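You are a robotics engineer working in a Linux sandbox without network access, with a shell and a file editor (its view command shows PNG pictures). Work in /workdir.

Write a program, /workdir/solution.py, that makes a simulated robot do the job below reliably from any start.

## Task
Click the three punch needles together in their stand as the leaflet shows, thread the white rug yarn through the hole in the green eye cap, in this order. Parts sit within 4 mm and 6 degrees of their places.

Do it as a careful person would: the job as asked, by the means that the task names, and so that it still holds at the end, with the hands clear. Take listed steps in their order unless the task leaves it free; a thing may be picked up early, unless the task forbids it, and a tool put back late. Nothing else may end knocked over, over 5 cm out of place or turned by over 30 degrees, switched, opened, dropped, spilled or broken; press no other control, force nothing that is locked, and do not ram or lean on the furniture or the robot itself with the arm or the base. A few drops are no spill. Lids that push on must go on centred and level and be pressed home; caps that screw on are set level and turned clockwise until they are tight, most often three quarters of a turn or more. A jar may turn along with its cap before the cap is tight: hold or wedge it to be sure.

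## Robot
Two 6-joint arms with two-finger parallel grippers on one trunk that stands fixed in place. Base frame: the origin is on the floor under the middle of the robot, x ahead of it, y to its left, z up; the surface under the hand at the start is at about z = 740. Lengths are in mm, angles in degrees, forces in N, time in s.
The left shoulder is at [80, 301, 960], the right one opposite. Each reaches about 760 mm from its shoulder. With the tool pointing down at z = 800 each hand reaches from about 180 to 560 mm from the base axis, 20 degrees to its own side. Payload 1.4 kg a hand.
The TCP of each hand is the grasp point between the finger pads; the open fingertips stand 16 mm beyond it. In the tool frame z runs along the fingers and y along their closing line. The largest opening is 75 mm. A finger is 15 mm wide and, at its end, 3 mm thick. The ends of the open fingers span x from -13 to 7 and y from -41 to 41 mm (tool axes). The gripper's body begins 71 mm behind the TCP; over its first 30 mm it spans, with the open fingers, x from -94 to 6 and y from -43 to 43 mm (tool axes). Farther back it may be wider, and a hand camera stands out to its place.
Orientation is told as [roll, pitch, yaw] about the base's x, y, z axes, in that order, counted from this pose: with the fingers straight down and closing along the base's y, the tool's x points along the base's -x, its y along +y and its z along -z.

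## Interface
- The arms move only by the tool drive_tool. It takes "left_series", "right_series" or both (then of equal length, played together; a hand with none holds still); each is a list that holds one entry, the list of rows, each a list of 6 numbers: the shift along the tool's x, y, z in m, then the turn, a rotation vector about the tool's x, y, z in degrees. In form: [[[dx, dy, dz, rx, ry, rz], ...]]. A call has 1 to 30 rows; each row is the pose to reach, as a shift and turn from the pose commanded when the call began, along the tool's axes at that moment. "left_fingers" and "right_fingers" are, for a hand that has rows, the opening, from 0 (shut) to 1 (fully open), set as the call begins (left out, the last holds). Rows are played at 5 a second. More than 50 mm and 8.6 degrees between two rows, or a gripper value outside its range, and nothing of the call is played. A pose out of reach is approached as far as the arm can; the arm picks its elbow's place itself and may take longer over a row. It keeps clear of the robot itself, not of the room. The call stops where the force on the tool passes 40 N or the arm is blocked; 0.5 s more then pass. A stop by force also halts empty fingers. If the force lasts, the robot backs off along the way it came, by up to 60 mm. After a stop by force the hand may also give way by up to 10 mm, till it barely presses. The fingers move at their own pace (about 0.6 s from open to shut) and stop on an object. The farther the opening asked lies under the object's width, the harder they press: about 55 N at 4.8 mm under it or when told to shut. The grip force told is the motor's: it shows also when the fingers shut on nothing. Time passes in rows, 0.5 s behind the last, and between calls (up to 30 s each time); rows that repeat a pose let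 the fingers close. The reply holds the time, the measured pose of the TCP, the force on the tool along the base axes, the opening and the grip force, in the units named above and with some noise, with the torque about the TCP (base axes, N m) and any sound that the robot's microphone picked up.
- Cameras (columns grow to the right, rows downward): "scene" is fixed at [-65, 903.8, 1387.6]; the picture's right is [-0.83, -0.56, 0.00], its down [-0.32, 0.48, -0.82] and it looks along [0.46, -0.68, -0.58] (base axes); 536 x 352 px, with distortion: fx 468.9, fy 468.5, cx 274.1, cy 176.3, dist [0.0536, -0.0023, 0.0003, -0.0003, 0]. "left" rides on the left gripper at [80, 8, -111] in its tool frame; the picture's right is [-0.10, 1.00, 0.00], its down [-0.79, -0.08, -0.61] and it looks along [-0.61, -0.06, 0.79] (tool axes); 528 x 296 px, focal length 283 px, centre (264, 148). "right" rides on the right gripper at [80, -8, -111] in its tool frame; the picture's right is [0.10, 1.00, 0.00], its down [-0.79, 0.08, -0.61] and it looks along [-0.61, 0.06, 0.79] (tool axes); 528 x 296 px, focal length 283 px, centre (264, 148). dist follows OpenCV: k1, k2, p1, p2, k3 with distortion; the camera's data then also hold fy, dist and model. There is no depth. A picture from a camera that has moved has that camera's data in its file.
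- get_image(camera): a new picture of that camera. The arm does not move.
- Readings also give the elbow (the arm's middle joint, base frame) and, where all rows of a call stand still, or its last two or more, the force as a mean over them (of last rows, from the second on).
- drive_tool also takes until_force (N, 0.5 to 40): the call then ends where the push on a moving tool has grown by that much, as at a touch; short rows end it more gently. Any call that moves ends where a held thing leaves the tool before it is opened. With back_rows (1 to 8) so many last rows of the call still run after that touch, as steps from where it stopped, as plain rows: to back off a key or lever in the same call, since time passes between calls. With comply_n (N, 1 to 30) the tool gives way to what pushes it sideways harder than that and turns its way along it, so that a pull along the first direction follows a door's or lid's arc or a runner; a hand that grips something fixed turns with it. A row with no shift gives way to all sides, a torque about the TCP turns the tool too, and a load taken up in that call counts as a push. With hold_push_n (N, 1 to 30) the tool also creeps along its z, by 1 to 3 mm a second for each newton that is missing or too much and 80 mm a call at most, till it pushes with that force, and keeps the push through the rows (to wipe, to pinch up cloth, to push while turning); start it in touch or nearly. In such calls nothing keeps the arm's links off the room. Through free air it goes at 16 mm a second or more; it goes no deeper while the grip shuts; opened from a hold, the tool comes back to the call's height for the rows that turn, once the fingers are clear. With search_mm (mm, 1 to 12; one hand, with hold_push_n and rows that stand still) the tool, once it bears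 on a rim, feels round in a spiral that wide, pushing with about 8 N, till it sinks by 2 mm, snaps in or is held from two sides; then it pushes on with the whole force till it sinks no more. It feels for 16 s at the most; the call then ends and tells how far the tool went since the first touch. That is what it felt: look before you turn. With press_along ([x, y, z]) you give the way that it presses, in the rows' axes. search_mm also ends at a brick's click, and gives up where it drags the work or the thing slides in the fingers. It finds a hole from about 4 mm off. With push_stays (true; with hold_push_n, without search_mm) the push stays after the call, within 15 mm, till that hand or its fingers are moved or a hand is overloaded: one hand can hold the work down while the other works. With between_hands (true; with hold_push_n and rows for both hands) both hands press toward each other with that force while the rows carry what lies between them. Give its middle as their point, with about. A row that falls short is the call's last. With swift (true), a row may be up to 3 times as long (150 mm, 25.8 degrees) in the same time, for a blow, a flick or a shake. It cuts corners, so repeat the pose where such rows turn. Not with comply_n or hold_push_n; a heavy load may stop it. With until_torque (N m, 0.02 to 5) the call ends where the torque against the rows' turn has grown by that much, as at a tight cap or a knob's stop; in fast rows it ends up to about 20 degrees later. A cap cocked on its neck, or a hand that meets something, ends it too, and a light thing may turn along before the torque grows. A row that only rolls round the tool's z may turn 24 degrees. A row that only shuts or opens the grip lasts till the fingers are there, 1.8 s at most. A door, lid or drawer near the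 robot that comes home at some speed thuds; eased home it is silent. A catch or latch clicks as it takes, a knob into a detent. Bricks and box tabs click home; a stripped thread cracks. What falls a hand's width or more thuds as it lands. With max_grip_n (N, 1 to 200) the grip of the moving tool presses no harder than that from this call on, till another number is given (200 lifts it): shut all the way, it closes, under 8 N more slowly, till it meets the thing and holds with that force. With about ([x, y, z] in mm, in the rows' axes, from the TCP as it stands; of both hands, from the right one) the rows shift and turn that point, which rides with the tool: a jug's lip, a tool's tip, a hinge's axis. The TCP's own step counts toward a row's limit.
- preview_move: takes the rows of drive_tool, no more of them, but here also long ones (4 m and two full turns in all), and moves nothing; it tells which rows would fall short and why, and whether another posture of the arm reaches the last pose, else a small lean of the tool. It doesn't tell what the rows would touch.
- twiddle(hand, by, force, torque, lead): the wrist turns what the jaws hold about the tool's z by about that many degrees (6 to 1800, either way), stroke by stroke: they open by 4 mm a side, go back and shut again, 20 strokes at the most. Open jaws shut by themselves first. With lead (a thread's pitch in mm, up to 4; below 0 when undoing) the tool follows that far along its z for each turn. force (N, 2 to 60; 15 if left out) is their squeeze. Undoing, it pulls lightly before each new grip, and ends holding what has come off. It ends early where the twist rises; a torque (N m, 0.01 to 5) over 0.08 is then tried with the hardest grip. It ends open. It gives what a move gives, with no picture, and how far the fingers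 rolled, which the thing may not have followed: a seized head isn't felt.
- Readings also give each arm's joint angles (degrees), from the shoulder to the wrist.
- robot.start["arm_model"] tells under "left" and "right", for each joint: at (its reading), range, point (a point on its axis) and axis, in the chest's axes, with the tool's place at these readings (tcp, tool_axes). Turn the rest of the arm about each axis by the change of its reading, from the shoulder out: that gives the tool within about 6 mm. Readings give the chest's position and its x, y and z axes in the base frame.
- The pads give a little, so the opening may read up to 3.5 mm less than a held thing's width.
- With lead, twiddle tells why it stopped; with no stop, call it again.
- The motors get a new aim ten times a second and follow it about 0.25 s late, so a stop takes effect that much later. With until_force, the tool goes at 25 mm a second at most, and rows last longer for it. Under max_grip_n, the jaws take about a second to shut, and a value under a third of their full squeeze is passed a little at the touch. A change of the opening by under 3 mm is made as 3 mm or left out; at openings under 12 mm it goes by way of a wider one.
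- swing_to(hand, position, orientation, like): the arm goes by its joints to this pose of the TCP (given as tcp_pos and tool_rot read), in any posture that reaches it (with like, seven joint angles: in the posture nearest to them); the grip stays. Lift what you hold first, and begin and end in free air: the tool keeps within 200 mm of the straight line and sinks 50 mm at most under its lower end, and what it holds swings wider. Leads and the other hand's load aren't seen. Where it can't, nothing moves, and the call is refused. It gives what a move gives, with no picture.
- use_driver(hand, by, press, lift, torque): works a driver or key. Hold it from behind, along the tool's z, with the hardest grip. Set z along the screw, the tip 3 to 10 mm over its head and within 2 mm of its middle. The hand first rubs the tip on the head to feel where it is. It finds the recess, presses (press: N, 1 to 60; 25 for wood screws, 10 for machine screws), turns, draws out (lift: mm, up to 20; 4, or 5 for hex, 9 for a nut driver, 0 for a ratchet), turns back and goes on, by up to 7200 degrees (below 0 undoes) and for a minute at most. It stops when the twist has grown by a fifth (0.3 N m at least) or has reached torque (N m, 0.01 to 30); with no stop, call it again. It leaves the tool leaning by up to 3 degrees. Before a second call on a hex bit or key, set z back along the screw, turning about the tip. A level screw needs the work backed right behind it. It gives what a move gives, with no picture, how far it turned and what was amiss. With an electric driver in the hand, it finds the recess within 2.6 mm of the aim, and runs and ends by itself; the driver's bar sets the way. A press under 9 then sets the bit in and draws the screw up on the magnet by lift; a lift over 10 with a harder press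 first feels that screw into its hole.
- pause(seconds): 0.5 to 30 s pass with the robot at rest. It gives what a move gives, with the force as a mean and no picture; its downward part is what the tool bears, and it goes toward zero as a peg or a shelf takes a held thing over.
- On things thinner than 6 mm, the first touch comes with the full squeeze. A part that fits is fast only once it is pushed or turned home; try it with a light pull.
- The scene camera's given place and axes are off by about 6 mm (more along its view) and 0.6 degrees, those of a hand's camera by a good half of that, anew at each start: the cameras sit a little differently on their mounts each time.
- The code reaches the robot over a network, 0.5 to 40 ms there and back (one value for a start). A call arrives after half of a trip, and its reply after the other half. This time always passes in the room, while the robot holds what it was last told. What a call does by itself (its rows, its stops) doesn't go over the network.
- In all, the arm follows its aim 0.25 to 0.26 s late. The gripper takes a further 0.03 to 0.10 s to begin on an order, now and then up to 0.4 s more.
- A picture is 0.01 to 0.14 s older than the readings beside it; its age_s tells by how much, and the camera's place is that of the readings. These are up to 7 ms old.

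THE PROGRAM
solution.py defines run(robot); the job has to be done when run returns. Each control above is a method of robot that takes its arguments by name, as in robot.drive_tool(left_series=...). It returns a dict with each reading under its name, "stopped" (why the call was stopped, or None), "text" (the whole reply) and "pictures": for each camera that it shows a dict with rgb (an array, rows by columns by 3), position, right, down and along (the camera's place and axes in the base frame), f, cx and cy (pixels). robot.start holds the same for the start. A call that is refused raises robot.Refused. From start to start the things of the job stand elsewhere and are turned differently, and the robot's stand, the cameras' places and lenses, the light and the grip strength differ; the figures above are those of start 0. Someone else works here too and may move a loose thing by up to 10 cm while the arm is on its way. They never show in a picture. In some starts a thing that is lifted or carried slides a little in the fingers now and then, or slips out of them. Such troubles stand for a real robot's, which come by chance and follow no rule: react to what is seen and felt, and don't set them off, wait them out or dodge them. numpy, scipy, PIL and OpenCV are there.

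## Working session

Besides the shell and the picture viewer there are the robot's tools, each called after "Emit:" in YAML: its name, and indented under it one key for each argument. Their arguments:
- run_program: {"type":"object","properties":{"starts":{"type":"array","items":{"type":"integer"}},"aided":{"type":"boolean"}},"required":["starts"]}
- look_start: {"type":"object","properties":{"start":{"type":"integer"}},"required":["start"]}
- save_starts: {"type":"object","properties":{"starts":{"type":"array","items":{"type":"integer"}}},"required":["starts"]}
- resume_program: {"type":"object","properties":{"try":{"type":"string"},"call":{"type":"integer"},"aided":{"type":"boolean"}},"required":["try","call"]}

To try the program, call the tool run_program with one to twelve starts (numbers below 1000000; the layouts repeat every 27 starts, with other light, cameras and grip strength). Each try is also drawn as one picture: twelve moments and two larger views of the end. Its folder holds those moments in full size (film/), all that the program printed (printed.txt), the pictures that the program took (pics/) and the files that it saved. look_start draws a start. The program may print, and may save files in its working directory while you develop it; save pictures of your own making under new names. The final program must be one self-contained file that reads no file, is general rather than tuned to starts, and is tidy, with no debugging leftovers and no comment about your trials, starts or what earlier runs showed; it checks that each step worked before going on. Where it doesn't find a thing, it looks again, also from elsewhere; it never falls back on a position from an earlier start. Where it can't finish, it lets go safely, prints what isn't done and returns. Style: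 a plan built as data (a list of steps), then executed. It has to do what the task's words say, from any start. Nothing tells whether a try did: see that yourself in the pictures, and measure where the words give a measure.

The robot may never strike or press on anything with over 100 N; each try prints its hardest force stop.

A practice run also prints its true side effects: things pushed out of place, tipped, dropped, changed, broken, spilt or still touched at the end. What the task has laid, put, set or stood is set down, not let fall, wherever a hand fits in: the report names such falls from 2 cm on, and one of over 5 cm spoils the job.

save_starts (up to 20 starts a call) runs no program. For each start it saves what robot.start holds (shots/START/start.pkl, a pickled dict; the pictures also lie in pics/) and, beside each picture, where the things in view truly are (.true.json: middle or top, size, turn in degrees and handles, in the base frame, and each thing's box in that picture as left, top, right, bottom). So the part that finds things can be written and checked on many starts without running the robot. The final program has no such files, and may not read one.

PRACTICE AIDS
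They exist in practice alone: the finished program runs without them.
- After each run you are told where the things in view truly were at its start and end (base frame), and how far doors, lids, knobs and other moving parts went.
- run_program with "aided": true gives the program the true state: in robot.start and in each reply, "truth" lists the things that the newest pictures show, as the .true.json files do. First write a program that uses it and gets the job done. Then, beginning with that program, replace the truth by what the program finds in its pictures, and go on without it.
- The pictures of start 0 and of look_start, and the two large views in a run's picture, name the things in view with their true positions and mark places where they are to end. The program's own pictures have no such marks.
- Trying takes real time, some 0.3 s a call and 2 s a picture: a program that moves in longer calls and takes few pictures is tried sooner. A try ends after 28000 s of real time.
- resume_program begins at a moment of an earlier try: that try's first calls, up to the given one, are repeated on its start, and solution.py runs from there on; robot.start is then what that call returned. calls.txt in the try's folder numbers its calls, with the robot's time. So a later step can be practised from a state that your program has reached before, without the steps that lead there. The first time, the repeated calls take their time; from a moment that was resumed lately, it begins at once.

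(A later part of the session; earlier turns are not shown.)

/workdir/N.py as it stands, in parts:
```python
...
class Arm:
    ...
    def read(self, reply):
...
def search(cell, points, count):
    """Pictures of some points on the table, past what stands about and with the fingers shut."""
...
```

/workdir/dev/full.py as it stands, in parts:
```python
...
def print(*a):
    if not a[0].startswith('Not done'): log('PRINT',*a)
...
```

```bash
cd /workdir; cat build.py; python3 - <<'E'
import ast,re,collections
s=open('N.py').read();t=ast.parse(s)
words=collections.Counter(re.findall(r'[A-Za-z_][A-Za-z_0-9]*',re.sub(r'""".*?"""','',re.sub(r'#.*','',s),flags=re.S)))
defs=[]
for n in ast.walk(t):
    if isinstance(n,(ast.FunctionDef,ast.ClassDef)): defs.append(n.name)
for n in t.body:
    if isinstance(n,ast.Assign):
        for x in ast.walk(n):
            if isinstance(x,ast.Name) and isinstance(x.ctx,ast.Store): defs.append(x.id)
    if isinstance(n,(ast.Import,ast.ImportFrom)): defs+=[a.asname or a.name for a in n.names]
c=collections.Counter(defs)
print('unused',[d for d in c if words[d]<=c[d]])
# unused args / locals
for f in ast.walk(t):
    if isinstance(f,ast.FunctionDef):
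        loads={x.id for x in ast.walk(f) if isinstance(x,ast.Name) and isinstance(x.ctx,ast.Load)}
        un=[a.arg for a in f.args.args if a.arg not in loads and a.arg!='self']+[x.id for x in ast.walk(f) if isinstance(x,ast.Name) and isinstance(x.ctx,ast.Store) and x.id not in loads and x.id!='_']
        if un: print(f.name,un)
at={x.attr for x in ast.walk(t) if isinstance(x,ast.Attribute) and isinstance(x.ctx,ast.Store)}-{x.attr for x in ast.walk(t) if isinstance(x,ast.Attribute) and isinstance(x.ctx,ast.Load)}
print('attrs stored only',at)
L=s.split('\n');print(len(L),'lines; >130:',[(i+1,len(l)) for i,l in enumerate(L) if len(l)>130])
print([l.strip()[:110] for l in L if re.search(r'\b(start \d|trial|earlier run|TODO|debug|truth)\b',l)])
E
```

```text
import glob,sys,re
def source(upto=None):
    return '\n\n'.join(open(f).read().rstrip('\n')+'\n' for f in sorted(glob.glob('/workdir/src/p*.py')))
if __name__=='__main__':
    src=source()
    open('/workdir/N.py','w').write(src)
    if len(sys.argv)>1 and sys.argv[1]=='final': open('/workdir/solution.py','w').write(src)
    elif len(sys.argv)>1: open('/workdir/solution.py','w').write(src+'\n\n'+open('/workdir/dev/rec.py').read()+'\n\n'+'\n\n'.join(open(f).read() for f in sys.argv[1:]))
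unused ['__init__']
outline ['eye']
attrs stored only {'torque'}
3597 lines; >130: [(657, 132), (1777, 161), (2168, 131), (2208, 134), (2220, 131), (2861, 133), (2878, 142), (2925, 132), (3376, 141), (3481, 133)]
['"""Covariance of a nudge of the first pose, given the poses of all trial states."""', 'trial, known = self.trials(np.concatenate([x, now])), {}', 'back = inverse(self.camera(picture, trial, known) @ nudge(trial[:, size:] * own))', 'r = sighting.residuals(back @ self.place(name, picture.postures, trial, known))']
```

```bash
cd /workdir; cat src/p1* src/p4* src/p5*
```

```text
# ---------------------------------------------------------------- geometry

TABLE = 740.0
UP = np.array([0.0, 0.0, 1.0])
HANDS = ("left", "right")
SIDE = {"left": 1, "right": -1}
OTHER = {"left": "right", "right": "left"}
TOOL_DOWN = np.diag([-1.0, 1.0, -1.0])
JOINT_LOW = np.array([-148.0, -88, 2, -88, 2, -118])
JOINT_HIGH = np.array([173.0, 118, 175, 88, 178, 118])
UPPER_ARM, FOREARM, WRIST_DROP = 264.0, np.array([245.0, 0, 60]), 74.0
WRIST_TO_TCP = np.array([44.0, 0, 166.3])


def unit(v):
    v = np.asarray(v, float)
    return v / np.maximum(np.linalg.norm(v, axis=-1, keepdims=True), 1e-12)


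def norm(v):
    return np.linalg.norm(v, axis=-1)


def wrap(angle, period=360.0):
    return (angle + period / 2) % period - period / 2


def about(axis, degrees):
    """Rotation matrices about the base's x (0), y (1) or z (2)."""
    a = np.radians(np.asarray(degrees, float))
    i, j = (axis + 1) % 3, (axis + 2) % 3
    R = np.zeros(a.shape + (3, 3))
    R[..., axis, axis] = 1
    R[..., i, i] = R[..., j, j] = np.cos(a)
    R[..., j, i] = np.sin(a)
    R[..., i, j] = -np.sin(a)
    return R


def turn(rotvec):
    """Rotation matrices of rotation vectors in degrees."""
    v = np.radians(rotvec)
    angle = norm(v)[..., None, None] + 1e-12
    K = np.cross(np.eye(3), v[..., None, :]) / angle
    return np.eye(3) + np.sin(angle) * K + (1 - np.cos(angle)) * (K @ K)


def turn_of(R):
    flat = Rotation.from_matrix(R.reshape(-1, 3, 3)).as_rotvec()
    return np.degrees(flat).reshape(R.shape[:-1])


def turn_onto(a, b):
    """The shortest rotation that takes direction a to direction b."""
    a, b = unit(a), unit(b)
    axis = np.cross(a, b)
    return turn(unit(axis) * math.degrees(math.atan2(norm(axis), a @ b)))


def angle_between(a, b):
    return np.degrees(np.arccos(np.clip(np.sum(unit(a) * unit(b), -1), -1, 1)))


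def heading(degrees):
    a = np.radians(degrees)
    return np.stack([np.cos(a), np.sin(a), np.zeros_like(a)], -1)


def bearing(v):
    return np.degrees(np.arctan2(v[..., 1], v[..., 0]))


def frame_along(axis):
    """Rotations whose z is the given axis and whose x is level."""
    z = unit(axis)
    x = unit(np.cross(UP, z + [0, -1e-9, 0]))
    return np.stack([x, np.cross(z, x), z], -1)


def pose(R, p):
    R, p = np.asarray(R, float), np.asarray(p, float)
    T = np.zeros(np.broadcast_shapes(R.shape[:-2], p.shape[:-1]) + (4, 4))
    T[..., :3, :3], T[..., :3, 3], T[..., 3, 3] = R, p, 1
    return T


def rot(T):
    return T[..., :3, :3]


def pos(T):
    return T[..., :3, 3]


def spin(R, v):
    return (R @ np.asarray(v, float)[..., None])[..., 0]


def inverse(T):
    Rt = np.swapaxes(rot(T), -1, -2)
    return pose(Rt, -spin(Rt, pos(T)))


def carry(T, points):
    """Points (n, 3) or a point (3,) taken through one pose or a stack of them."""
    points = np.asarray(points, float)
    if points.ndim == 1:
        return spin(rot(T), points) + pos(T)
    return points @ np.swapaxes(rot(T), -1, -2) + pos(T)[..., None, :]


def shifted(T, v):
    return pose(rot(T), pos(T) + v)


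def rolled(place, degrees):
    return place @ pose(about(2, degrees), np.zeros(3))


def nudge(v):
    """The pose of a six-vector: shift in mm, rotation vector in degrees."""
    v = np.asarray(v, float)
    return pose(turn(v[..., 3:]), v[..., :3])


def offset_of(reference, T):
    """The six-vector that nudges reference into T."""
    D = inverse(reference) @ T
    return np.concatenate([pos(D), turn_of(rot(D))], -1)


def both_ways(*values):
    return tuple(sorted({*values, *(-value for value in values)}))


def at(x=0.0, y=0.0, z=0.0):
    return pose(np.eye(3), [x, y, z])


def blend(A, B, fractions):
    """Poses on the straight way from A to B."""
    f = np.asarray(fractions, float)[:, None]
    return pose(rot(A) @ turn(f * turn_of(rot(A).T @ rot(B))), pos(A) + f * (pos(B) - pos(A)))


def told_rotation(roll_pitch_yaw):
    return Rotation.from_euler("xyz", roll_pitch_yaw, degrees=True).as_matrix() @ TOOL_DOWN


def arm_base(hand):
    return np.array([60.0, 300.0 * SIDE[hand], 960.0])


def arm_chain(hand, q):
    """Shoulder, elbow, wrist pitch joint, wrist centre, wrist frame and tool pose."""
    q, s = np.asarray(q, float), SIDE[hand]
    plane = about(2, -s * q[..., 0])
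    shoulder = arm_base(hand) + spin(plane, [20.0, 0, 0])
    elbow = shoulder + spin(plane @ about(1, q[..., 1]), UPPER_ARM * UP)
    pitch = elbow + spin(plane @ about(1, q[..., 1] + q[..., 2] - 90), FOREARM)
    link = plane @ about(1, q[..., 1] + q[..., 2] + q[..., 3] - 180)
    wrist = pitch - spin(link, WRIST_DROP * UP)
    R = link @ about(0, s * (q[..., 4] - 90)) @ about(2, s * q[..., 5]) @ TOOL_DOWN
    return shoulder, elbow, pitch, wrist, link, pose(R, wrist + spin(R, WRIST_TO_TCP))


def forward(hand, q):
    return arm_chain(hand, q)[-1]


def jacobian(hand, q):
    """Tool shift (m) and turn (rad) in base axes for each radian of each joint."""
    T, moved = forward(hand, q), forward(hand, q + 0.01 * np.eye(6))
    change = np.hstack([(pos(moved) - pos(T)) / 1000, np.radians(turn_of(rot(moved) @ rot(T).T))])
    return change.T / np.radians(0.01)


def weight_torques(hand, q):
    """The torque of the arm's own weight on each joint, N m."""
    shoulder, elbow, pitch, wrist, link, tool = arm_chain(hand, q)
    masses = [(1.47, (shoulder + elbow) / 2), (0.98, (elbow + pitch) / 2),
              (0.47, (pitch + wrist) / 2 + 20 * link[..., :, 0]), (0.4, wrist), (0.7, carry(tool, [-40, 0, -100]))]
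    axes = [link[..., :, 1]] * 3 + [SIDE[hand] * link[..., :, 0], -SIDE[hand] * tool[..., :3, 2]]
    torques = [np.zeros(np.shape(q)[:-1])]
    for j, (axis, origin) in enumerate(zip(axes, (shoulder, elbow, pitch, wrist, wrist))):
        lever = sum(mass * (place - origin) for mass, place in masses[j:])
        torques.append(9.81e-3 * (axis[..., 1] * lever[..., 0] - axis[..., 0] * lever[..., 1]))
    return np.stack(torques, -1)


def solve_joints(hand, T):
    """Joint angles for tool poses, elbow up; NaN where the pose is out of reach."""
    s = SIDE[hand]
    w = pos(T) - spin(rot(T), WRIST_TO_TCP) - arm_base(hand)
    azimuth = bearing(w)
    M = about(2, -azimuth) @ rot(T) @ TOOL_DOWN
    pitch = np.arctan2(M[..., 0, 2], M[..., 2, 2])
    pitch = np.where(pitch > 2.2, pitch - 2 * np.pi, pitch)
    side = np.degrees(-np.arcsin(np.clip(M[..., 1, 2], -1, 1)))
    roll = np.degrees(np.arctan2(M[..., 1, 0], M[..., 1, 1]))
    out = np.hypot(w[..., 0], w[..., 1]) - 20 + WRIST_DROP * np.sin(pitch)
    high = w[..., 2] + WRIST_DROP * np.cos(pitch)
    fore = norm(FOREARM)
    c = (out**2 + high**2 - UPPER_ARM**2 - fore**2) / (2 * UPPER_ARM * fore)
    bend = np.arccos(np.where(np.abs(c) <= 1, c, np.nan))
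    q2 = np.degrees(np.arctan2(out, high) - np.arctan2(fore * np.sin(bend), UPPER_ARM + fore * np.cos(bend)))
    q3 = np.degrees(bend + math.atan2(FOREARM[2], FOREARM[0]))
    return np.stack([-s * azimuth, q2, q3, np.degrees(pitch) + 180 - q2 - q3, 90 + s * side, s * roll], -1)


def joint_room(q):
    """Degrees left to the nearest joint limit or to a stretched or folded wrist or elbow."""
    low = np.maximum(JOINT_LOW, [-110, -60, 27, -88, 8, -118])
    high = np.minimum(JOINT_HIGH, [110, 118, 170, 88, 172, 118])
    return np.nan_to_num(np.minimum((q - low) * [1, 1, 0.5, 1, 1, 1], high - q).min(-1), nan=-99.0)
# ---------------------------------------------------------------- the things of the job

STAND_SIZE = np.array([240.0, 90.0, 46.0])
STAND_TOP = TABLE + STAND_SIZE[2]
BLOCK_SIZE = np.array([160.0, 48.0, 40.0])
HOLES = {"red": (-75.0, 8.0), "blue": (0.0, 8.0), "green": (75.0, 8.0)}
NEEDLE = {"red": 27.0, "blue": 31.0, "green": 34.0}
KINDS = ("point", "handle", "cap")
EYE_CENTRE, EYE_RADIUS = 13.0, 5.5
EYED = "green cap"


@dataclass
class Thing:
    """A rigid thing: what the cameras look for and the room it takes; its z is up when assembled."""
    name: str
    kind: str
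    colour: str
    drums: list
    stages: np.ndarray = None

    def shape(self, place):
        if self.stages is None:
            return Box(place @ at(z=-STAND_SIZE[2] / 2), STAND_SIZE)
        return Lathe(place, self.stages)

    def middles(self):
        return np.array([(*drum.at, (drum.low + drum.high) / 2) for drum in self.drums])

    def trace(self, picture, place, span, shapes=()):
        own = [] if self.stages is None else [Lathe(place, self.stages + [0.4, -0.4, -0.8])]
        return Edges(picture, place, self.drums, span, [*shapes, *own])

    def lowest(self, place):
        """The height of its lowest point."""
        rise = place[..., 2, 2, None]
        low, high, radius = self.stages.T
        return place[..., 2, 3] + (np.minimum(low * rise, high * rise) - radius * np.sqrt(1.000001 - rise**2)).min(-1)


def make_part(kind, colour):
    if kind == "point":
        tip = -7 - NEEDLE[colour]
        drums = [Drum(colour, -6.8, 6.8, 7.6), Drum("grey", tip + 2, -8, 1.5, "rod"), Drum("grey", 8, 16, 3, "rod")]
        stages = [(tip, -7, 1.5), (-7, 7, 8), (7, 17, 3)]
    elif kind == "handle":
        drums = [Drum(colour, -6.5, 9.5, 9.8, "band"), Drum(colour, -36.5, -32.3, 14.4, "band", slants=(48, 180))]
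        stages = [(-45, -40, 7), (-40, -36.5, 11), (-36.5, -32.3, 14.4), (-32.3, -26, 11), (-26, -6.5, 8.6),
                  (-6.5, 9.5, 9.8), (9.5, 31, 8.4), (31, 38, 11.5), (38, 45, 5)]
    else:
        drums = [Drum(colour, -6.2, 6.2, 12.1, bevel=1)]
        stages = [(-6.5, 6.5, 12), (6.5, 19.5, 1.5)]
    return Thing(f"{colour} {kind}", kind, colour, drums, np.array(stages, float))


PARTS = {part.name: part for part in (make_part(kind, colour) for kind in KINDS for colour in COLOURS)}
STAND = Thing("stand", "stand", "", [Drum(colour, 0, 0, radius, "disc", HOLES[colour], bare=bare) for colour in COLOURS
                                     for radius, bare in ((18, False), (9, True))])
THINGS = {"stand": STAND, **PARTS}


def part_balls(part, place):
    """Balls that cover a part."""
    balls = []
    for low, high, radius in part.stages:
        inset = min(radius, (high - low) / 2)
        for z in np.linspace(low + inset, high - inset, 1 + int((high - low) / 7)):
            if radius < 1.6 * inset:
                balls.append((0, 0, z, radius))
            else:
                balls += [(*heading(a)[:2] * (radius - inset), z, inset) for a in range(0, 360, 45)]
    balls = np.array(balls, float)
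    return np.column_stack([carry(place, balls[:, :3]), balls[:, 3]])


def eye_roll(picture, place, colour):
    """The roll that turns a cap's x along the hole of its eye; unlike the ring, yarn runs on over the cap's rim."""
    middle, scale = picture.project(carry(place, EYE_CENTRE * UP)), 0.4 * picture.f[0] / norm(picture.local(pos(place)))
    grid = np.stack(np.meshgrid(*[np.arange(-45.0, 46)] * 2), -1)
    rgb = lookup(picture.rgb, middle + scale * grid)
    share = tint(rgb, colour) / (rgb.max(-1) + 25)
    pale = np.clip(1.5 - 1.6 * share / np.percentile(share[norm(grid) < 22], 70), 0, 1).astype(np.float32)
    rays = heading(np.arange(0, 360, 10))[:, :2] * np.linspace(0, 20, 9)[:, None, None]
    runs = lookup(pale, grid[20:-20, 20:-20] + 45 + rays[:, :, None, None]).min(0)
    yarn = np.max([np.minimum(runs, np.roll(runs, opposite, 0)).max(0) for opposite in (18, 19)], 0)
    steel = (pale[20:-20, 20:-20] - 0.55 - 0.45 * yarn).astype(np.float32)
    ring = EYE_CENTRE * UP + EYE_RADIUS * heading(np.arange(-50.0, 231, 10))[:, [2, 0, 1]]
    ring = np.vstack([ring + [x, 0, 0] for x in (-0.6, 0, 0.6)])
    rolls, shifts = np.arange(-90.0, 90), np.array(list(itertools.product(range(23, 28), repeat=2)))
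    scores = lookup(steel, (picture.project(carry(rolled(place, rolls), ring)) - middle) / scale + shifts[:, None, None]).mean(-1)
    return rolls[ndimage.gaussian_filter1d(scores.max(0), 2, mode="wrap").argmax()]
# ---------------------------------------------------------------- estimating where everything is

ARM_ERRORS = {  # mean and spread of what makes a tool lie off its reading
    "base": ((0, 0, -3, 0, -0.9, 0), (12, 5, 5, 0.5, 0.5, 0.5)),
    "zero": ((0, 0, 0, 0, 0, 0), (0.6, 0.6, 0.5, 2.6, 2, 2.6)),
    "bend": ((0, 0.03, 0.04, 0.4, 0.6, 0.07), (0.001, 0.03, 0.03, 0.25, 0.25, 0.1)),
    "flange": ((0.7, 0.1, -0.5, 0, 0.1, 0), (0.8, 0.6, 0.8, 0.25, 0.25, 0.2)),
    "stretch": ((-2, 0, 0, 0, 0, 0), (4, 0.01, 1.3, 0.01, 0.25, 0.01)),
    "drift": ((0, 0, 0, 0, 0, 0), (0.4, 0.4, 0.4, 0.08, 0.08, 0.08)),
}
SCENE_SPREAD = (8, 8, 12, 0.8, 0.8, 0.8)


class Belief:
    """One Gaussian over the errors of the arms and the scene camera and the places of the things."""

    def __init__(self, scene_told, mounts):
        self.mean, self.cov = np.zeros(0), np.zeros((0, 0))
        self.slots, self.frames, self.mounts = {}, {}, mounts
        self.reset_arms()
        self.put("scene", scene_told, SCENE_SPREAD)

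    def reset_arms(self, flange_doubt=0.0):
        for hand, (error, (mean, spread)) in itertools.product(HANDS, ARM_ERRORS.items()):
            self.renew((hand, error), spread, mean)
        for hand in HANDS:
            self.loosen((hand, "flange"), np.repeat([flange_doubt, 0], 3))

    def error(self, hand, kind, x=None):
        return (self.mean if x is None else x)[..., self.slots[hand, kind]]

    def renew(self, key, spread, mean=0.0):
        if key not in self.slots:
            self.slots[key] = slice(len(self.mean), len(self.mean) + 6)
            self.mean, self.cov = np.append(self.mean, np.zeros(6)), block_diag(self.cov, np.eye(6))
        slot = self.slots[key]
        self.mean[slot] = mean
        self.cov[slot, :] = self.cov[:, slot] = 0
        self.cov[slot, slot] = np.diag(np.square(spread))

    def put(self, name, relative, spread, parent=None):
        """Start afresh on a thing, at a pose in the frame of its parent: the base, a hand or a thing."""
        self.frames[name] = parent, relative
        self.renew(name, spread)

    def loosen(self, key, spread):
        self.cov[self.slots[key], self.slots[key]] += np.diag(np.square(spread))

    def roll(self, name, degrees):
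        """Turn the frame of a round thing about its own axis."""
        (parent, relative), slot, R = self.frames[name], self.slots[name], about(2, degrees)
        self.frames[name] = parent, relative @ pose(R, np.zeros(3))
        change = block_diag(R.T, R.T)
        self.mean[slot] = change @ self.mean[slot]
        self.cov[slot, :] = change @ self.cov[slot, :]
        self.cov[:, slot] = self.cov[:, slot] @ change.T

    def travel(self, hand, degrees):
        """An arm's local error fades as it moves on."""
        keep, slot = math.exp(-degrees / 60), self.slots[hand, "drift"]
        self.mean[slot] *= keep
        self.cov[slot, :] *= keep
        self.cov[:, slot] *= keep
        self.loosen((hand, "drift"), np.multiply(ARM_ERRORS["drift"][1], math.sqrt(1 - keep**2)))

    def tool(self, hand, q, x=None):
        """The true pose of a tool at joint angles q."""
        base, zero, bend, flange, stretch, drift = (self.error(hand, kind, x) for kind in ARM_ERRORS)
        foot, plane = at(*arm_base(hand)), about(2, -SIDE[hand] * q[..., 0])
        bent = forward(hand, q + zero + bend * weight_torques(hand, q))
        tool = foot @ nudge(base) @ inverse(foot) @ bent @ nudge(flange + drift)
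        stretch = stretch * np.exp((35 - np.maximum(q[..., 2:3], 28)) / 15)
        return pose(turn(spin(plane, stretch[..., 3:])) @ rot(tool), pos(tool) + spin(plane, stretch[..., :3]))

    def relative(self, name, x=None):
        return self.frames[name][1] @ nudge((self.mean if x is None else x)[..., self.slots[name]])

    def place(self, name, postures, x=None, known=None):
        known = {} if known is None else known
        if name not in known:
            if name in HANDS:
                known[name] = self.tool(name, postures[name], x)
            elif self.frames[name][0] is None:
                known[name] = self.relative(name, x)
            else:
                known[name] = self.place(self.frames[name][0], postures, x, known) @ self.relative(name, x)
        return known[name]

    def camera(self, picture, x=None, known=None):
        return self.place(picture.camera, picture.postures, x, known) @ self.mounts.get(picture.camera, np.eye(4))

    def trials(self, x):
        return x + 1e-3 * np.vstack([np.zeros(len(x)), np.eye(len(x))])

    def spread_between(self, poses):
        """Covariance of a nudge of the first pose, given the poses of all trial states."""
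        J = offset_of(poses[0], poses[1:]).T / 1e-3
        return J @ self.cov @ J.T

    def doubts(self, picture, names):
        """For each thing, the covariance of its pose as seen from the picture's camera."""
        x, known = self.trials(self.mean), {}
        back = inverse(self.camera(picture, x, known))
        return {name: self.spread_between(back @ self.place(name, picture.postures, x, known)) for name in names}

    def absorb(self, views, shake=0.3, rounds=2):
        """Take in pictures with their sightings; shake scales the error that each picture has on its own."""
        size, x = len(self.mean), self.mean.copy()
        prior = np.linalg.inv(self.cov)
        own = shake * np.array(ARM_ERRORS["drift"][1])
        shakes = np.zeros((len(views), 6))
        for turn_number in range(rounds):
            H, g, eliminated = prior.copy(), prior @ (self.mean - x), []
            for (picture, sightings), now in zip(views, shakes):
                trial, known = self.trials(np.concatenate([x, now])), {}
                back = inverse(self.camera(picture, trial, known) @ nudge(trial[:, size:] * own))
                A, b = block_diag(np.zeros((size, size)), np.eye(6)), np.concatenate([np.zeros(size), -now])
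                for name, sighting in sightings.items():
                    r = sighting.residuals(back @ self.place(name, picture.postures, trial, known))
                    J = (r[1:] - r[0]).T / 1e-3
                    weight = 1 / (1 + r[0] @ r[0] / 30) if turn_number > rounds // 2 - 1 else 1.0
                    A, b = A + weight * J.T @ J, b - weight * J.T @ r[0]
                solved = np.linalg.solve(A[size:, size:], np.column_stack([A[size:, :size], b[size:]]))
                H += A[:size, :size] - A[:size, size:] @ solved[:, :size]
                g += b[:size] - A[:size, size:] @ solved[:, size]
                eliminated.append(solved)
            step = np.linalg.solve(H, g)
            x += step
            shakes += [solved[:, size] - solved[:, :size] @ step for solved in eliminated]
        self.mean, self.cov = x, np.linalg.inv((H + H.T) / 2)
        for (picture, _), now in zip(views, shakes):
            picture.place = self.camera(picture) @ nudge(now * own)
```

```bash
cd /workdir; cat src/p8_s*; sed -n 120,260p src/p9*
```

```text
# ---------------------------------------------------------------- surveying the table

WORK_AREA = np.array(list(itertools.product(np.arange(230.0, 800, 30), np.arange(-430.0, 700, 30), [TABLE])))


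def view_worth(cameras, points, gap, boxes):
    """How well each camera pose would show each point past some boxes and fingers with a gap, from 0 to 1."""
    local = carry(inverse(cameras), points)
    across, down = (np.moveaxis(local[..., :2] / np.maximum(local[..., 2:], 1), -1, 0))
    clear = (np.abs(across) < 0.88) & (down > -0.48) & (down < np.minimum(np.abs(np.abs(across) - gap / 290) - 0.18, 0.3))
    for box in boxes:
        clear &= ~box.hides(pos(cameras), points)
    steep = (pos(cameras)[:, None, 2] - points[:, 2]) / norm(local)
    return clear * np.clip(380 / norm(local), 0, 1) ** 2 * np.clip(2.2 * steep - 0.9, 0, 1)


def sweep(cell, points, wants, count, distances=(280, 400), hands=HANDS, together=False, boxes=()):
    """Take pictures from the postures that best show the wanted points, bit by bit or all together."""
    options = [cell.viewpoints(hand, points, distances, (0, 45), 8000, cell.shapes() + cell.parked_shapes(OTHER[hand]))
               for hand in hands]
    owner = np.repeat(hands, [len(q) for q, _ in options])
    q, cameras = (np.concatenate(part) for part in zip(*options))
    gap, chosen = max(cell.arms[hand].gap for hand in hands), []
    worth = np.vstack([view_worth(some, points, gap, boxes) for some in np.array_split(cameras, 20)], dtype=np.float32)
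    if together:
        worth *= np.mean(worth > 0, 1, keepdims=True) ** 6
    for _ in range(min(count, len(q))):
        apart = [np.minimum(1, 0.3 + norm(q[:, 3:] - q[k, 3:]) / 90) * (norm(pos(cameras) - pos(cameras[k])) > 60)
                 for k in chosen]
        chosen.append(np.argmax(worth @ wants * np.min(apart + [np.ones(len(q))], 0)))
        wants *= 1 - 0.6 * worth[chosen[-1]]
    pictures = []
    for hand in sorted(set(owner[chosen]), key=lambda hand: -norm(cell.arms[hand].q - PARK)):
        cell.park(OTHER[hand])
        own = [k for k in chosen if owner[k] == hand]
        while own:
            own.sort(key=lambda k: -norm(q[k] - cell.arms[hand].q))
            cell.go(str(hand), q[own.pop()])
            pictures.append(cell.look(str(hand)))
    return pictures


def search(cell, points, count):
    """Pictures of some points on the table, past what stands about and with the fingers shut."""
    for hand in HANDS:
        if cell.arms[hand].opening:
            cell.park(hand)
            cell.arms[hand].set_fingers(0)
    return sweep(cell, points, np.ones(len(points)), count, (220, 380), boxes=cell.boxes())


def searches(cell, near):
    """Ever more pictures: round a place, if there is one, then behind what stands about, then of the whole table."""
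    spots = plan_points(TABLE + 4)[::6, ::6].reshape(-1, 3)
    gaps = np.min([box.distance(spots) for box in cell.boxes()], 0)
    nooks = spots[(gaps > 4) & (gaps < 34)]
    areas = [(nooks[nooks[:, 0] > np.median(nooks[:, 0])], 7), (WORK_AREA, 12), (nooks, 10), (WORK_AREA, 12)]
    if near is not None and (around := (norm((spots - near)[:, :2]) < 135) & (gaps > 4)).any():
        areas.insert(0, (spots[around], 5))
    pictures = []
    for points, count in areas:
        pictures = pictures[-12:] + search(cell, points, count)
        yield pictures


def fit_mount(pictures, guess, doubt):
    """Where a camera sits on its gripper, from the outline of the fingers; the guess is good to about doubt."""
    told = [picture.place for picture in pictures]
    for picture in pictures:
        picture.place, picture.screens = np.eye(4), []
    seams = {round(picture.gap): finger_seam(picture.gap) for picture in pictures}

    def trace(place, span):
        return [Edges(picture, place, [seams[round(picture.gap)]], span) for picture in pictures]

    tool, _ = fit_outline(trace, inverse(guess), information(*[doubt] * 3, 0.4, 0.4, 0.4) * len(pictures) / 2,
                          np.geomspace(4.5 * doubt, 2, 6))
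    for picture, place in zip(pictures, told):
        picture.place = place
    return inverse(tool)


def spot_stand(picture):
    """The stand's sighting in a picture that shows all three rings, however far off the camera's place is."""
    rings, eye, best = [], pos(picture.place), None
    for colour in COLOURS:
        spots = [(picture.on_level(centre, STAND_TOP), area) for centre, area in picture.blobs(colour)]
        rings.append([spot for spot, area in spots if 300 < true_area(picture, spot, area) < 1500])
    for red, blue, green in itertools.product(*rings):
        if abs(norm(green - red) - 150) < 35 and norm((red + green) / 2 - blue) < 12:
            middle = eye + (blue - eye) * 150 / norm(green - red)
            guess = pose(about(2, bearing(green - red)), middle) @ at(y=-HOLES["blue"][1])
            place, (edges,) = fit_outline(lambda place, span: [STAND.trace(picture, place, span)], guess,
                                          information(10, 10, 15, 5, 5, 5), (6, 5, 3, 2))
            sighting = Sighting(edges, place)
            if sighting.hits > max(70, 0.6 * sighting.looked) and (best is None or sighting.hits > best.hits):
                best = sighting
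    return best


def true_area(picture, spot, pixels):
    """The area square to the line of sight of so many pixels at a spot."""
    local = picture.local(spot)
    return pixels * local[2] ** 3 / norm(local) / picture.f[0] ** 2


def level(place, height):
    """The upright pose nearest to a place, at a height."""
    return pose(about(2, bearing(rot(place)[:, 0])), [*pos(place)[:2], height])


def resting_poses(part):
    """The ways a part may stand, lie or lean on the table or hang on the point block."""
    tilts = {"point": (90, 76, 106), "handle": (93, 82, 103), "cap": (90, 135)}[part.kind]
    axes = [heading(h) * math.sin(math.radians(t)) + UP * math.cos(math.radians(t))
            for t in tilts for h in range(0, 360, 12 if part.kind != "cap" else 30)]
    poses = pose(frame_along(np.array(axes)), np.zeros(3))
    poses[:, 2, 3] = TABLE - part.lowest(poses)
    heights = [-part.stages[0, 0]] + [BLOCK_SIZE[2] + 7] * (part.kind == "point")
    return np.array([*(at(z=TABLE + height) for height in heights), *poses])


def colour_match(part, places, pictures):
    """For each place, the matching less the mismatching area of the part's colours, and the area in view."""
    gain, area, views = np.zeros(len(places)), np.zeros(len(places)), 1e-9
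    for picture in pictures:
        weight = min(1, 350 / norm(picture.local(pos(places[0])))) ** 2
        views += weight
        for drum in part.drums:
            points, areas = drum.patches()
            points, areas = carry(places, points), areas @ np.swapaxes(rot(places), -1, -2)
            facing = np.maximum(np.sum(areas * unit(pos(picture.place) - points), -1), 0) * weight
            facing *= picture.shows(points[0].mean(0))
            match = picture.sample(drum.colour, points) - (0.2 if drum.colour == "grey" else 0.4)
            gain += np.sum(facing * np.maximum(match, picture.sample("black", points) - 1.05), -1)
            area += facing.sum(-1)
    return gain / views, area / views


def likely_poses(part, picture, pixel, pictures, rng):
    """Gain, area and place of the resting pose behind a pixel that best explains the colours, and of its reverse."""
    def match(places):
        gains, areas = colour_match(part, places, pictures)
        return gains - 40 * (part.kind == "cap") * (places[:, 2, 2] < 0.9), areas

    def polished(place):
        for size in (1.4, 1, 0.6, 0.35):
            jitter = rng.normal(size=(30, 3)) * size * (np.arange(30) > 0)[:, None]
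            trials = pose(about(2, 6 * jitter[:, 2]) @ rot(place), pos(place) + jitter * [2.5, 2.5, 0])
            gains, areas = match(trials)
            place = trials[gains.argmax()]
        return gains.max(), areas[gains.argmax()], place

    places = resting_poses(part)
    places[:, :3, 3] = picture.on_level(np.tile(pixel, (len(places), 1)), places[:, 2, 3])
    results = [polished(places[k]) for k in np.argsort(-match(places)[0])[:1 if part.kind == "cap" else 3]]
    best = max(results, key=lambda result: result[0])
    pivot = at(*carry(best[2], part.middles()[0]))
    return [best] if best[2][2, 2] > 0.9 else [best, polished(rolled(pivot, 180) @ inverse(pivot) @ best[2])]


def on_work_area(cell, spot):
    """Whether a spot on the table is before the robot and not behind the leaflet."""
    hidden = [shape.distance(spot) < -3 for shape in cell.furniture.get("leaflet", [])[1:]]
    return norm(WORK_AREA - spot).min() < 70 and not any(hidden)


def spot_parts(cell, pictures, names):
    """Search the pictures for loose parts; gives the place of each that is found."""
    taken = [name for name in cell.known() if name not in names]
    shapes = [THINGS[name].shape(cell.place(name)) for name in taken] + cell.screens()
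    found = {}
    for colour in {PARTS[name].colour for name in names}:
        own = [THINGS[name].shape(cell.place(name)) for name in taken if THINGS[name].colour in (colour, "")]
        blobs = [(area, picture, centre) for picture in pictures for centre, area in picture.blobs(colour)]
        tried, offers = [], []
        for area, picture, centre in sorted(blobs, key=lambda blob: -blob[0]):
            spots = picture.on_level(np.tile(centre, (4, 1)), TABLE + np.array([9.0, 20, 34, 47]))
            if (not 90 < true_area(picture, spots[0], area) < 900 or norm(spots[0] - pos(picture.place)) > 750
                    or not on_work_area(cell, spots[0]) or any(norm(spots - spot).min() < 9 for spot in tried) or any(s.distance(spots).min() < 3 for s in own)):
                continue
            views = [[view for view in pictures if view.shows(spot, 6)
                      and not hidden_by(shapes, pos(view.place), spot[None])[0]] for spot in spots]
            around = np.array([(0, 0, 0), *(4 * heading(np.arange(0, 360, 60)))])
            support = [np.mean([view.sample(colour, spot + around).max() for view in seen] or [0])
                       for spot, seen in zip(spots, views)]
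            if max(support) < 0.55:
                continue
            k = int(np.argmax(np.array(support) - [0, 0.05, 0.1, 0.1]))
            tried.append(spots[k])
            near = sorted(views[k], key=lambda view: norm(view.local(spots[k])))[:5]
            fits = [(*fit, part) for part in PARTS.values() if part.colour == colour
                    for fit in likely_poses(part, picture, centre, near, cell.rng)]
            for gain, seen_area, guess, part in fits:
                if part.name in names and gain > max(0.75 * max(fit[0] for fit in fits), 0.12 * seen_area):
                    place, share = refine_part(part, guess, near, shapes)
                    offers.append((share + gain / seen_area, part.name, place, share))
        for _, name, place, share in sorted(offers, key=lambda offer: -offer[0]):
            apart = all(norm(pos(place) - pos(other)) > 10 for other in found.values())
            if name not in found and share > 0.45 and apart:
                found[name] = place
    return found


def refine_part(part, guess, pictures, shapes):
    """Fit a part's outline in several pictures; gives its place and the share of its outline that is seen."""
    place, traced = fit_outline(lambda place, span: [part.trace(view, place, span, shapes) for view in pictures],
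                                guess, information(3, 3, 3, 5, 5, 1), (4, 3, 2))
    return place, sum(edges.hits(place) for edges in traced) / max(20, sum(edges.looked for edges in traced))


def lying(part, spots, bearings):
    """Poses in which a part rests flat on the table: a cap upright, the others on their sides."""
    tilt, height = {"point": (90, 8), "handle": (92.5, 13), "cap": (0, 6.5)}[part.kind]
    return pose(about(2, bearings + 90) @ about(0, tilt), spots * [1, 1, 0] + (TABLE + height) * UP)


def resting(part, place, tolerance=3.0):
    """A place set onto the table where it nearly lies flat there, with the spread of its errors."""
    axis = rot(place)[:, 2]
    flat = lying(part, pos(place), bearing(axis))
    if angle_between(axis, rot(flat)[:, 2]) < (30 if part.kind == "cap" else 5) and abs(flat[2, 3] - place[2, 3]) < tolerance:
        return flat, (3, 3, 0.05, 0.05, 0.05, 0.01) if part.kind == "cap" else (3, 0.1, 3, 0.4, 4, 0.01)
    return pose(frame_along(axis), pos(place)), (3, 3, 3, 4, 4, 0.01)


def calibrate(cell, pictures):
    """Find the stand, the furniture and the parts in the survey's pictures, and with them the errors of the arms.

    The first round lets the arms' own motion tell where their cameras sit; the second begins from there.
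    """
    belief = cell.belief
    own = {hand: [picture for picture in pictures if picture.camera == hand] for hand in HANDS}
    for hand in HANDS:
        belief.mounts[hand] = fit_mount(own[hand], cell.told_mounts[hand], 3.3)
    belief.reset_arms(5.0)
    for picture in pictures:
        cell.situate(picture)
    views = [(picture, {"stand": sighting}) for picture in pictures if (sighting := spot_stand(picture))]
    if len({picture.camera for picture, _ in views}) < len(HANDS):
        raise Trouble("the stand is not in sight of both hands")
    stand = level(views[0][0].place @ views[0][1]["stand"].relative, STAND_TOP)
    belief.put("stand", stand, (60, 60, 0.2, 0.1, 0.1, 15))
    belief.absorb(views, 1.5, 6)
    for first in (True, False):
        for picture in pictures:
            cell.situate(picture)
        cell.furniture = {"leaflet": leaflet_shapes(spot_leaflet(pictures, cell.rng))}
        for name, place in spot_parts(cell, pictures, list(PARTS)).items():
            belief.put(name, *resting(PARTS[name], place, 5))
        views = [(picture, cell.sightings(picture)[0]) for picture in pictures]
        for hand in () if first else HANDS:
            belief.mounts[hand] = fit_mount(own[hand], nudge(belief.error(hand, "flange")) @ belief.mounts[hand], 1.3)
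        belief.reset_arms(5.0 * first)
        belief.put("stand", level(cell.place("stand"), STAND_TOP), (20, 20, 0.2, 0.1, 0.1, 5))
        for name in set(cell.known()) & set(PARTS):
            belief.loosen(name, np.where(np.diag(belief.cov)[belief.slots[name]] > 4, 8, 0))
        belief.absorb(views, 1.2, 6)
    for picture in pictures:
        cell.situate(picture)
    cell.furniture = spot_furniture(cell, pictures)
    cell.block_home = pos(cell.furniture["point block"][0].place)
    cell.yarn_map = YarnMap(cell, pictures)
    cell.yarn = next((end.line for end in cell.yarn_map.ends(cell)), None)
    spots = [pos(cell.place(name)) for name in cell.known()] + [pos(shapes[0].place) for shapes in cell.furniture.values()]
    mark_border(cell, [*spots, *carry(cell.furniture["point block"][0].place, BLOCK_SIZE * [[-0.5], [0.5]])])
    cell.span = np.minimum(np.min(spots, 0) + [25, 0, 0], pos(stand) - [110, 200, 0]), np.minimum(np.max(spots, 0), 620)


def take_survey(cell):
    """Pictures of the whole table, and by each hand of the stand, with open and with shut fingers."""
    for hand in HANDS:
        cell.park(hand)
        cell.arms[hand].set_fingers(0)
    x, y, _ = WORK_AREA.T
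    pictures = sweep(cell, WORK_AREA, np.where((x < 760) & (y > -350) & (y < 660), 1, 0.3), 14)
    seen = [(sighting.hits, picture.place @ sighting.relative) for picture in pictures if (sighting := spot_stand(picture))]
    if not seen:
        raise Trouble("the stand is not to be found")
    rings = STAND.middles()[::2, None] + 35 * heading(np.arange(0, 360, 60))
    rings = carry(max(seen, key=lambda pair: pair[0])[1], rings.reshape(-1, 3))
    for hand, opening in itertools.product(sorted(HANDS, key=lambda hand: hand != pictures[-1].camera), (0, FULL_GAP)):
        cell.arms[hand].set_fingers(opening)
        pictures += sweep(cell, rings, np.ones(len(rings)), 2, (260, 450), (hand,), together=True)
    return pictures


def survey(cell):
    """Learn where everything is."""
    calibrate(cell, take_survey(cell))


def find_stand(cell):
    """Find the stand anew by its rings, with what stands in it, if the latest pictures have missed it."""
    if not cell.stand_misses:
        return
    last = cell.place("stand")
    with cell.supposing([Box(last, STAND_SIZE + [200, 200, 230])]):
        points = carry(last, cell.rng.uniform(-1, 1, (150, 3)) * [190, 130, 0])
        pictures = sweep(cell, points, np.ones(len(points)), 5, (300, 480))
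    plans = [in_plan(picture, np.dstack([picture.likeness(colour) for colour in COLOURS]), STAND_TOP) for picture in pictures]
    maps = sum(image * weight[..., None] for image, weight in plans) / (0.02 + sum(weight for _, weight in plans))[..., None]
    ring = heading(np.arange(0, 360, 15))[:, :2]
    points = np.vstack([HOLES[colour] + radius * ring for colour in COLOURS for radius in (14, 23)])
    weights = np.repeat(np.kron(np.eye(3), [[1], [-0.6]]), len(ring), 0)
    place = match_plan(maps, points, lambda yaw: weights, bearing(rot(last)[:, 0]) + np.arange(-45, 46, 3), cell.rng)
    cell.belief.put("stand", level(place, STAND_TOP), (3, 3, 0.2, 0.1, 0.1, 2))
    views = [(picture, cell.sightings(picture)[0]) for picture in pictures]
    if sum("stand" in found for _, found in views) < 2:
        cell.belief.put("stand", last, (3, 3, 0.2, 0.1, 0.1, 2))
        raise Trouble("the stand is not to be found")
    cell.belief.absorb(views, 1.0, 4)
    cell.stand_misses = 0


def find_block(cell):
    """Find the point block anew near where it is believed to be."""
    last = cell.furniture["point block"][0]
    points = carry(last.place, cell.rng.uniform(-1, 1, (80, 3)) * [95, 50, 0] + last.size[2] / 2 * UP)
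    pictures = sweep(cell, points, np.ones(len(points)), 4, (240, 400), together=True)
    block = spot_block(pictures, [cell.shape("stand"), *cell.furniture["skein"], *cell.furniture["leaflet"]], cell.rng)
    if norm(pos(block.place) - pos(last.place)) < 40:
        cell.furniture["point block"] = [block]


def note_parts(cell, pictures, name):
    """Look for a part in pictures, along with any of its colour whose place is not known."""
    names = [other for other in PARTS if other == name or other not in cell.known()]
    found = spot_parts(cell, pictures, names)
    for other, place in found.items():
        for mistaken in cell.known():
            if mistaken in PARTS and cell.parent(mistaken) is None and norm(pos(cell.place(mistaken)) - pos(place)) < 12:
                cell.forget(mistaken)
        cell.belief.put(other, *resting(PARTS[other], place))
    if found:
        cell.belief.absorb([(picture, cell.sightings(picture, list(found))[0]) for picture in pictures], 1.0, 4)
        mark_border(cell, [pos(place) for place in found.values()])
    return name in found


def from_elsewhere(picture, target):
    """A rating of lines of sight that likes those far from the one of a picture."""
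    return lambda sights: np.minimum(angle_between(sights, target - pos(picture.place)) / 35, 1) ** 2


def confirm_part(cell, name):
    """Make a loose part out afresh in two close pictures, or forget it."""
    target = pos(cell.place(name))
    pictures = [cell.view(target, (0, 40))]
    pictures.append(cell.view(target, (0, 50), (pictures[0].camera,), from_elsewhere(pictures[0], target)))
    if note_parts(cell, pictures, name) and norm(pos(cell.place(name)) - target) < 45:
        return True
    if name in cell.known():
        cell.forget(name)
    return False


def locate(cell, name):
    """Find a loose part: where it was, round there, or anywhere on the table."""
    if name in cell.known() and confirm_part(cell, name):
        return
    for pictures in searches(cell, cell.last_seen.get(name)):
        if note_parts(cell, pictures, name) and confirm_part(cell, name):
            return
    raise Trouble(f"the {name} is not to be found")
    return ease(cell, hand, from_above(tools), GRIPS[PARTS[name].kind].opening,
                cell.shapes([name, "stand"]), [cell.shape("stand")])


def pick_options(cell, hand, name, places, hold, opening, lean=30):
    """The ease of taking a part from each of some places, or of laying it there, with the jaws less than lean off level."""
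    tools = places @ inverse(hold)
    scores = np.clip(1 - np.abs(tools[:, 2, 1]) / math.sin(math.radians(lean)), 0, 1)
    scores[scores > 0] *= ease(cell, hand, from_above(tools[scores > 0]), opening, cell.shapes([name]))
    return scores


def seat_table(cell, name):
    """For each hand and pitch, the ease of seating a part that was taken at each roll."""
    grip, table = GRIPS[PARTS[name].kind], {}
    for hand, pitch in itertools.product(HANDS, grip.pitches):
        scores = seat_options(cell, hand, name, hold_for(grip, pitch))
        scores = np.minimum(scores, ndimage.uniform_filter1d(scores, 3, mode="wrap"))
        table[hand, pitch] = np.maximum(scores, np.roll(scores, len(ROLLS) // 2) if PARTS[name].kind == "cap" else scores.max())
    return table


def pick_grasps(cell, name, shift=np.zeros(3)):
    """The grasps by which a part can be taken from where it is, or from so far off, the easiest first."""
    kind, place, grasps = PARTS[name].kind, shifted(cell.place(name), shift), []
    usual = [GRIPS[kind], replace(GRIPS[kind], opening=GRIPS[kind].width + 7, liking=0.4)]
    for grip in usual + (SPARE_GRIPS[kind] if abs(place[2, 2]) < 0.5 else []):
        if grip.spare and any(grasp.score > 0.6 * grip.liking for grasp in grasps):
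            break
        rolls = np.arange(0.0, 360, 5) if grip.spare else ROLLS
        holds = np.array([hold_for(grip, pitch) for pitch in grip.pitches]).repeat(len(rolls), 0)
        pitches, rolls = np.repeat(grip.pitches, len(rolls)), np.tile(rolls, len(grip.pitches))
        for hand in HANDS:
            scores = pick_options(cell, hand, name, as_gripped(place, grip, rolls), holds, grip.opening, 60 if grip.spare else 30)
            scores *= grip.liking * (1 - np.abs(pitches) / 150 * (kind == "cap"))
            grasps += [Grasp(hand, grip, *values) for values in zip(pitches, rolls, scores) if values[-1] > 0]
    return sorted(grasps, key=lambda grasp: -grasp.score)


def best_score(grasps):
    return grasps[0].score if grasps else 0


def both(first, second):
    """The ease of doing two things."""
    return np.minimum(first, second) + 0.2 * first * second


def best_direct(grasps, table):
    """The grasp that serves best both to pick a part up and to seat it."""
    def seating(grasp):
        return 0 if grasp.grip.spare else table[grasp.hand, grasp.pitch][round(grasp.roll / 10)]

    return max((replace(grasp, score=both(grasp.score, seating(grasp))) for grasp in grasps), key=lambda grasp: grasp.score)


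def free_spots(cell, count, room, skip=()):
    """Random spots on the table, among the things of the job, with so much room round them."""
    low, high = cell.span
    spots = np.column_stack([cell.rng.uniform(low[:2], high[:2], (count, 2)), np.full(count, TABLE + 8)])
    return spots[clearance(spots, 0, cell.shapes(skip), room + 1) > room]


def relay_places(cell, name, table, count=900):
    """Free places on the table from which a part could be taken and seated, and how easily."""
    part, grip, places, scores = PARTS[name], GRIPS[PARTS[name].kind], [], []
    for hand in HANDS:
        pitches = [pitch for pitch in grip.pitches if (abs(pitch) >= 45) != (part.kind == "cap")]
        for pitch in sorted(pitches, key=lambda pitch: -table[hand, pitch].max())[:4]:
            spots = free_spots(cell, count, 20 - part.stages[0, 0], [name])
            if cell.yarn is not None:
                spots = spots[norm(spots[:, None] - cell.yarn[::3]).min(-1) > 55]
            rolls = cell.rng.choice(ROLLS if part.kind == "cap" else [90, 270], len(spots))
            places.append(lying(part, spots, cell.rng.uniform(0, 360, len(spots))))
            scores.append(both(pick_options(cell, hand, name, rolled(places[-1], rolls), hold_for(grip, pitch), grip.opening),
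                               table[hand, pitch][np.round(rolls / 10).astype(int)]))
    return np.concatenate(places), np.concatenate(scores)


def plan_laying(cell, hand, name, hold, roll, places, scores):
    """The score and the pose of the best of some rated places for laying a part down that is held so."""
    best = np.argsort(-scores)[:max(400, np.sum(scores > 0.1))]
    rolls = np.array([roll, roll + 180] if PARTS[name].kind == "cap" else [90, 270])
    places = rolled(places[best, None], rolls).reshape(-1, 4, 4)
    scores = both(np.repeat(scores[best], 2) + 0.02, pick_options(cell, hand, name, places, hold, GRIPS[PARTS[name].kind].opening))
    scores /= 1 + norm(pos(places) - pos(cell.place(name))) / 2500
    return scores.max(), places[scores.argmax()]


def plan_relay(cell, name, grasps, rated):
    """The best grasp for moving a part to one of some rated places, and that place."""
    offers, tried = [], set()
    for grasp in grasps:
        if (sort := (grasp.hand, grasp.pitch // 25, grasp.roll // 90)) not in tried and len(tried) < 10:
            tried.add(sort)
            score, place = plan_laying(cell, grasp.hand, name, hold_for(grasp.grip, grasp.pitch), grasp.roll, *rated)
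            offers.append((replace(grasp, score=both(grasp.score, score)), place))
    return max(offers, key=lambda offer: offer[0].score)


@dataclass
class Shove:
    """A way to push a thing along the table with shut fingers."""
    hand: str
    push: np.ndarray
    tool: np.ndarray  # where the fingers meet it
    score: float


def plan_shove(cell, hand, name, shape, push, count=100000):
    """The easiest way for a hand to push a thing of some shape by its middle."""
    way, middle, reaches = unit(push), pos(shape.place), np.arange(100.0)
    face, top = middle - way * reaches[shape.distance(middle - reaches[:, None] * way) < 0.5].max(), 2 * (middle[2] - TABLE)
    attitudes = frame_along(cell.rng.normal(size=(count, 3)) * [1, 1, 0] - UP) @ about(2, cell.rng.uniform(0, 360, count))
    rooms = joint_room(solve_joints(hand, pose(attitudes, face - RUN_UP * way - spin(attitudes, FINGER_TIP.mean(0)))))
    attitudes = attitudes[np.argsort(rooms <= 0, kind="stable")[:6000]]
    balls = carry(pose(attitudes, np.zeros(3)), gripper_balls(hand, 0)[:, :3])
    heights = balls[..., 2] - balls[..., 2].min(-1, keepdims=True) + min(0.4 * top, 9)
    first = np.arange(len(balls)), np.argmax(balls @ way - 999 * (heights > 1.1 * top), -1)
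    tools = pose(attitudes, face * [1, 1, 0] + (TABLE + heights[first])[:, None] * UP - balls[first])
    scores = np.clip(2 - heights[first] / 25, 0.3, 1) * np.minimum(-1.4 * attitudes[:, 2, 2], 1)
    for gone in (0 * push, push):
        obstacles = [*cell.shapes([name]), replace(shape, place=shifted(shape.place, gone))]
        live = np.flatnonzero(scores > 0)
        scores[live] = np.minimum(scores[live], ease(cell, hand, from_above(shifted(tools[live], gone - RUN_UP * way)), 0, obstacles))
    return Shove(hand, push, tools[scores.argmax()], scores.max())


def plan_press(cell, name):
    """The grasp from above in which pressing down bends an arm least."""
    grip, place, grasps = PRESS_GRIPS[PARTS[name].kind], cell.place(name), []
    for hand, pitch in itertools.product(HANDS, grip.pitches):
        tools = rolled(place, ROLLS) @ inverse(hold_for(grip, pitch))
        scores = ease(cell, hand, from_above(tools), grip.opening, cell.shapes([name, "stand"]), [cell.shape("stand")])
        for roll, score, tool in zip(ROLLS[scores > 0], scores[scores > 0], tools[scores > 0]):
            bend = np.abs(jacobian(hand, cell.arms[hand].joints_for(tool))[2] / STIFFNESS)
            grasps.append(Grasp(hand, grip, pitch, roll, score / (1 + 5 * norm(bend)) / (1 + abs(pitch) / 60 + (pitch / 42) ** 6)))
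    if not grasps:
        raise Trouble(f"no hand can get over the {name}")
    return max(grasps, key=lambda grasp: grasp.score * cell.rng.uniform(0.9, 1))
```

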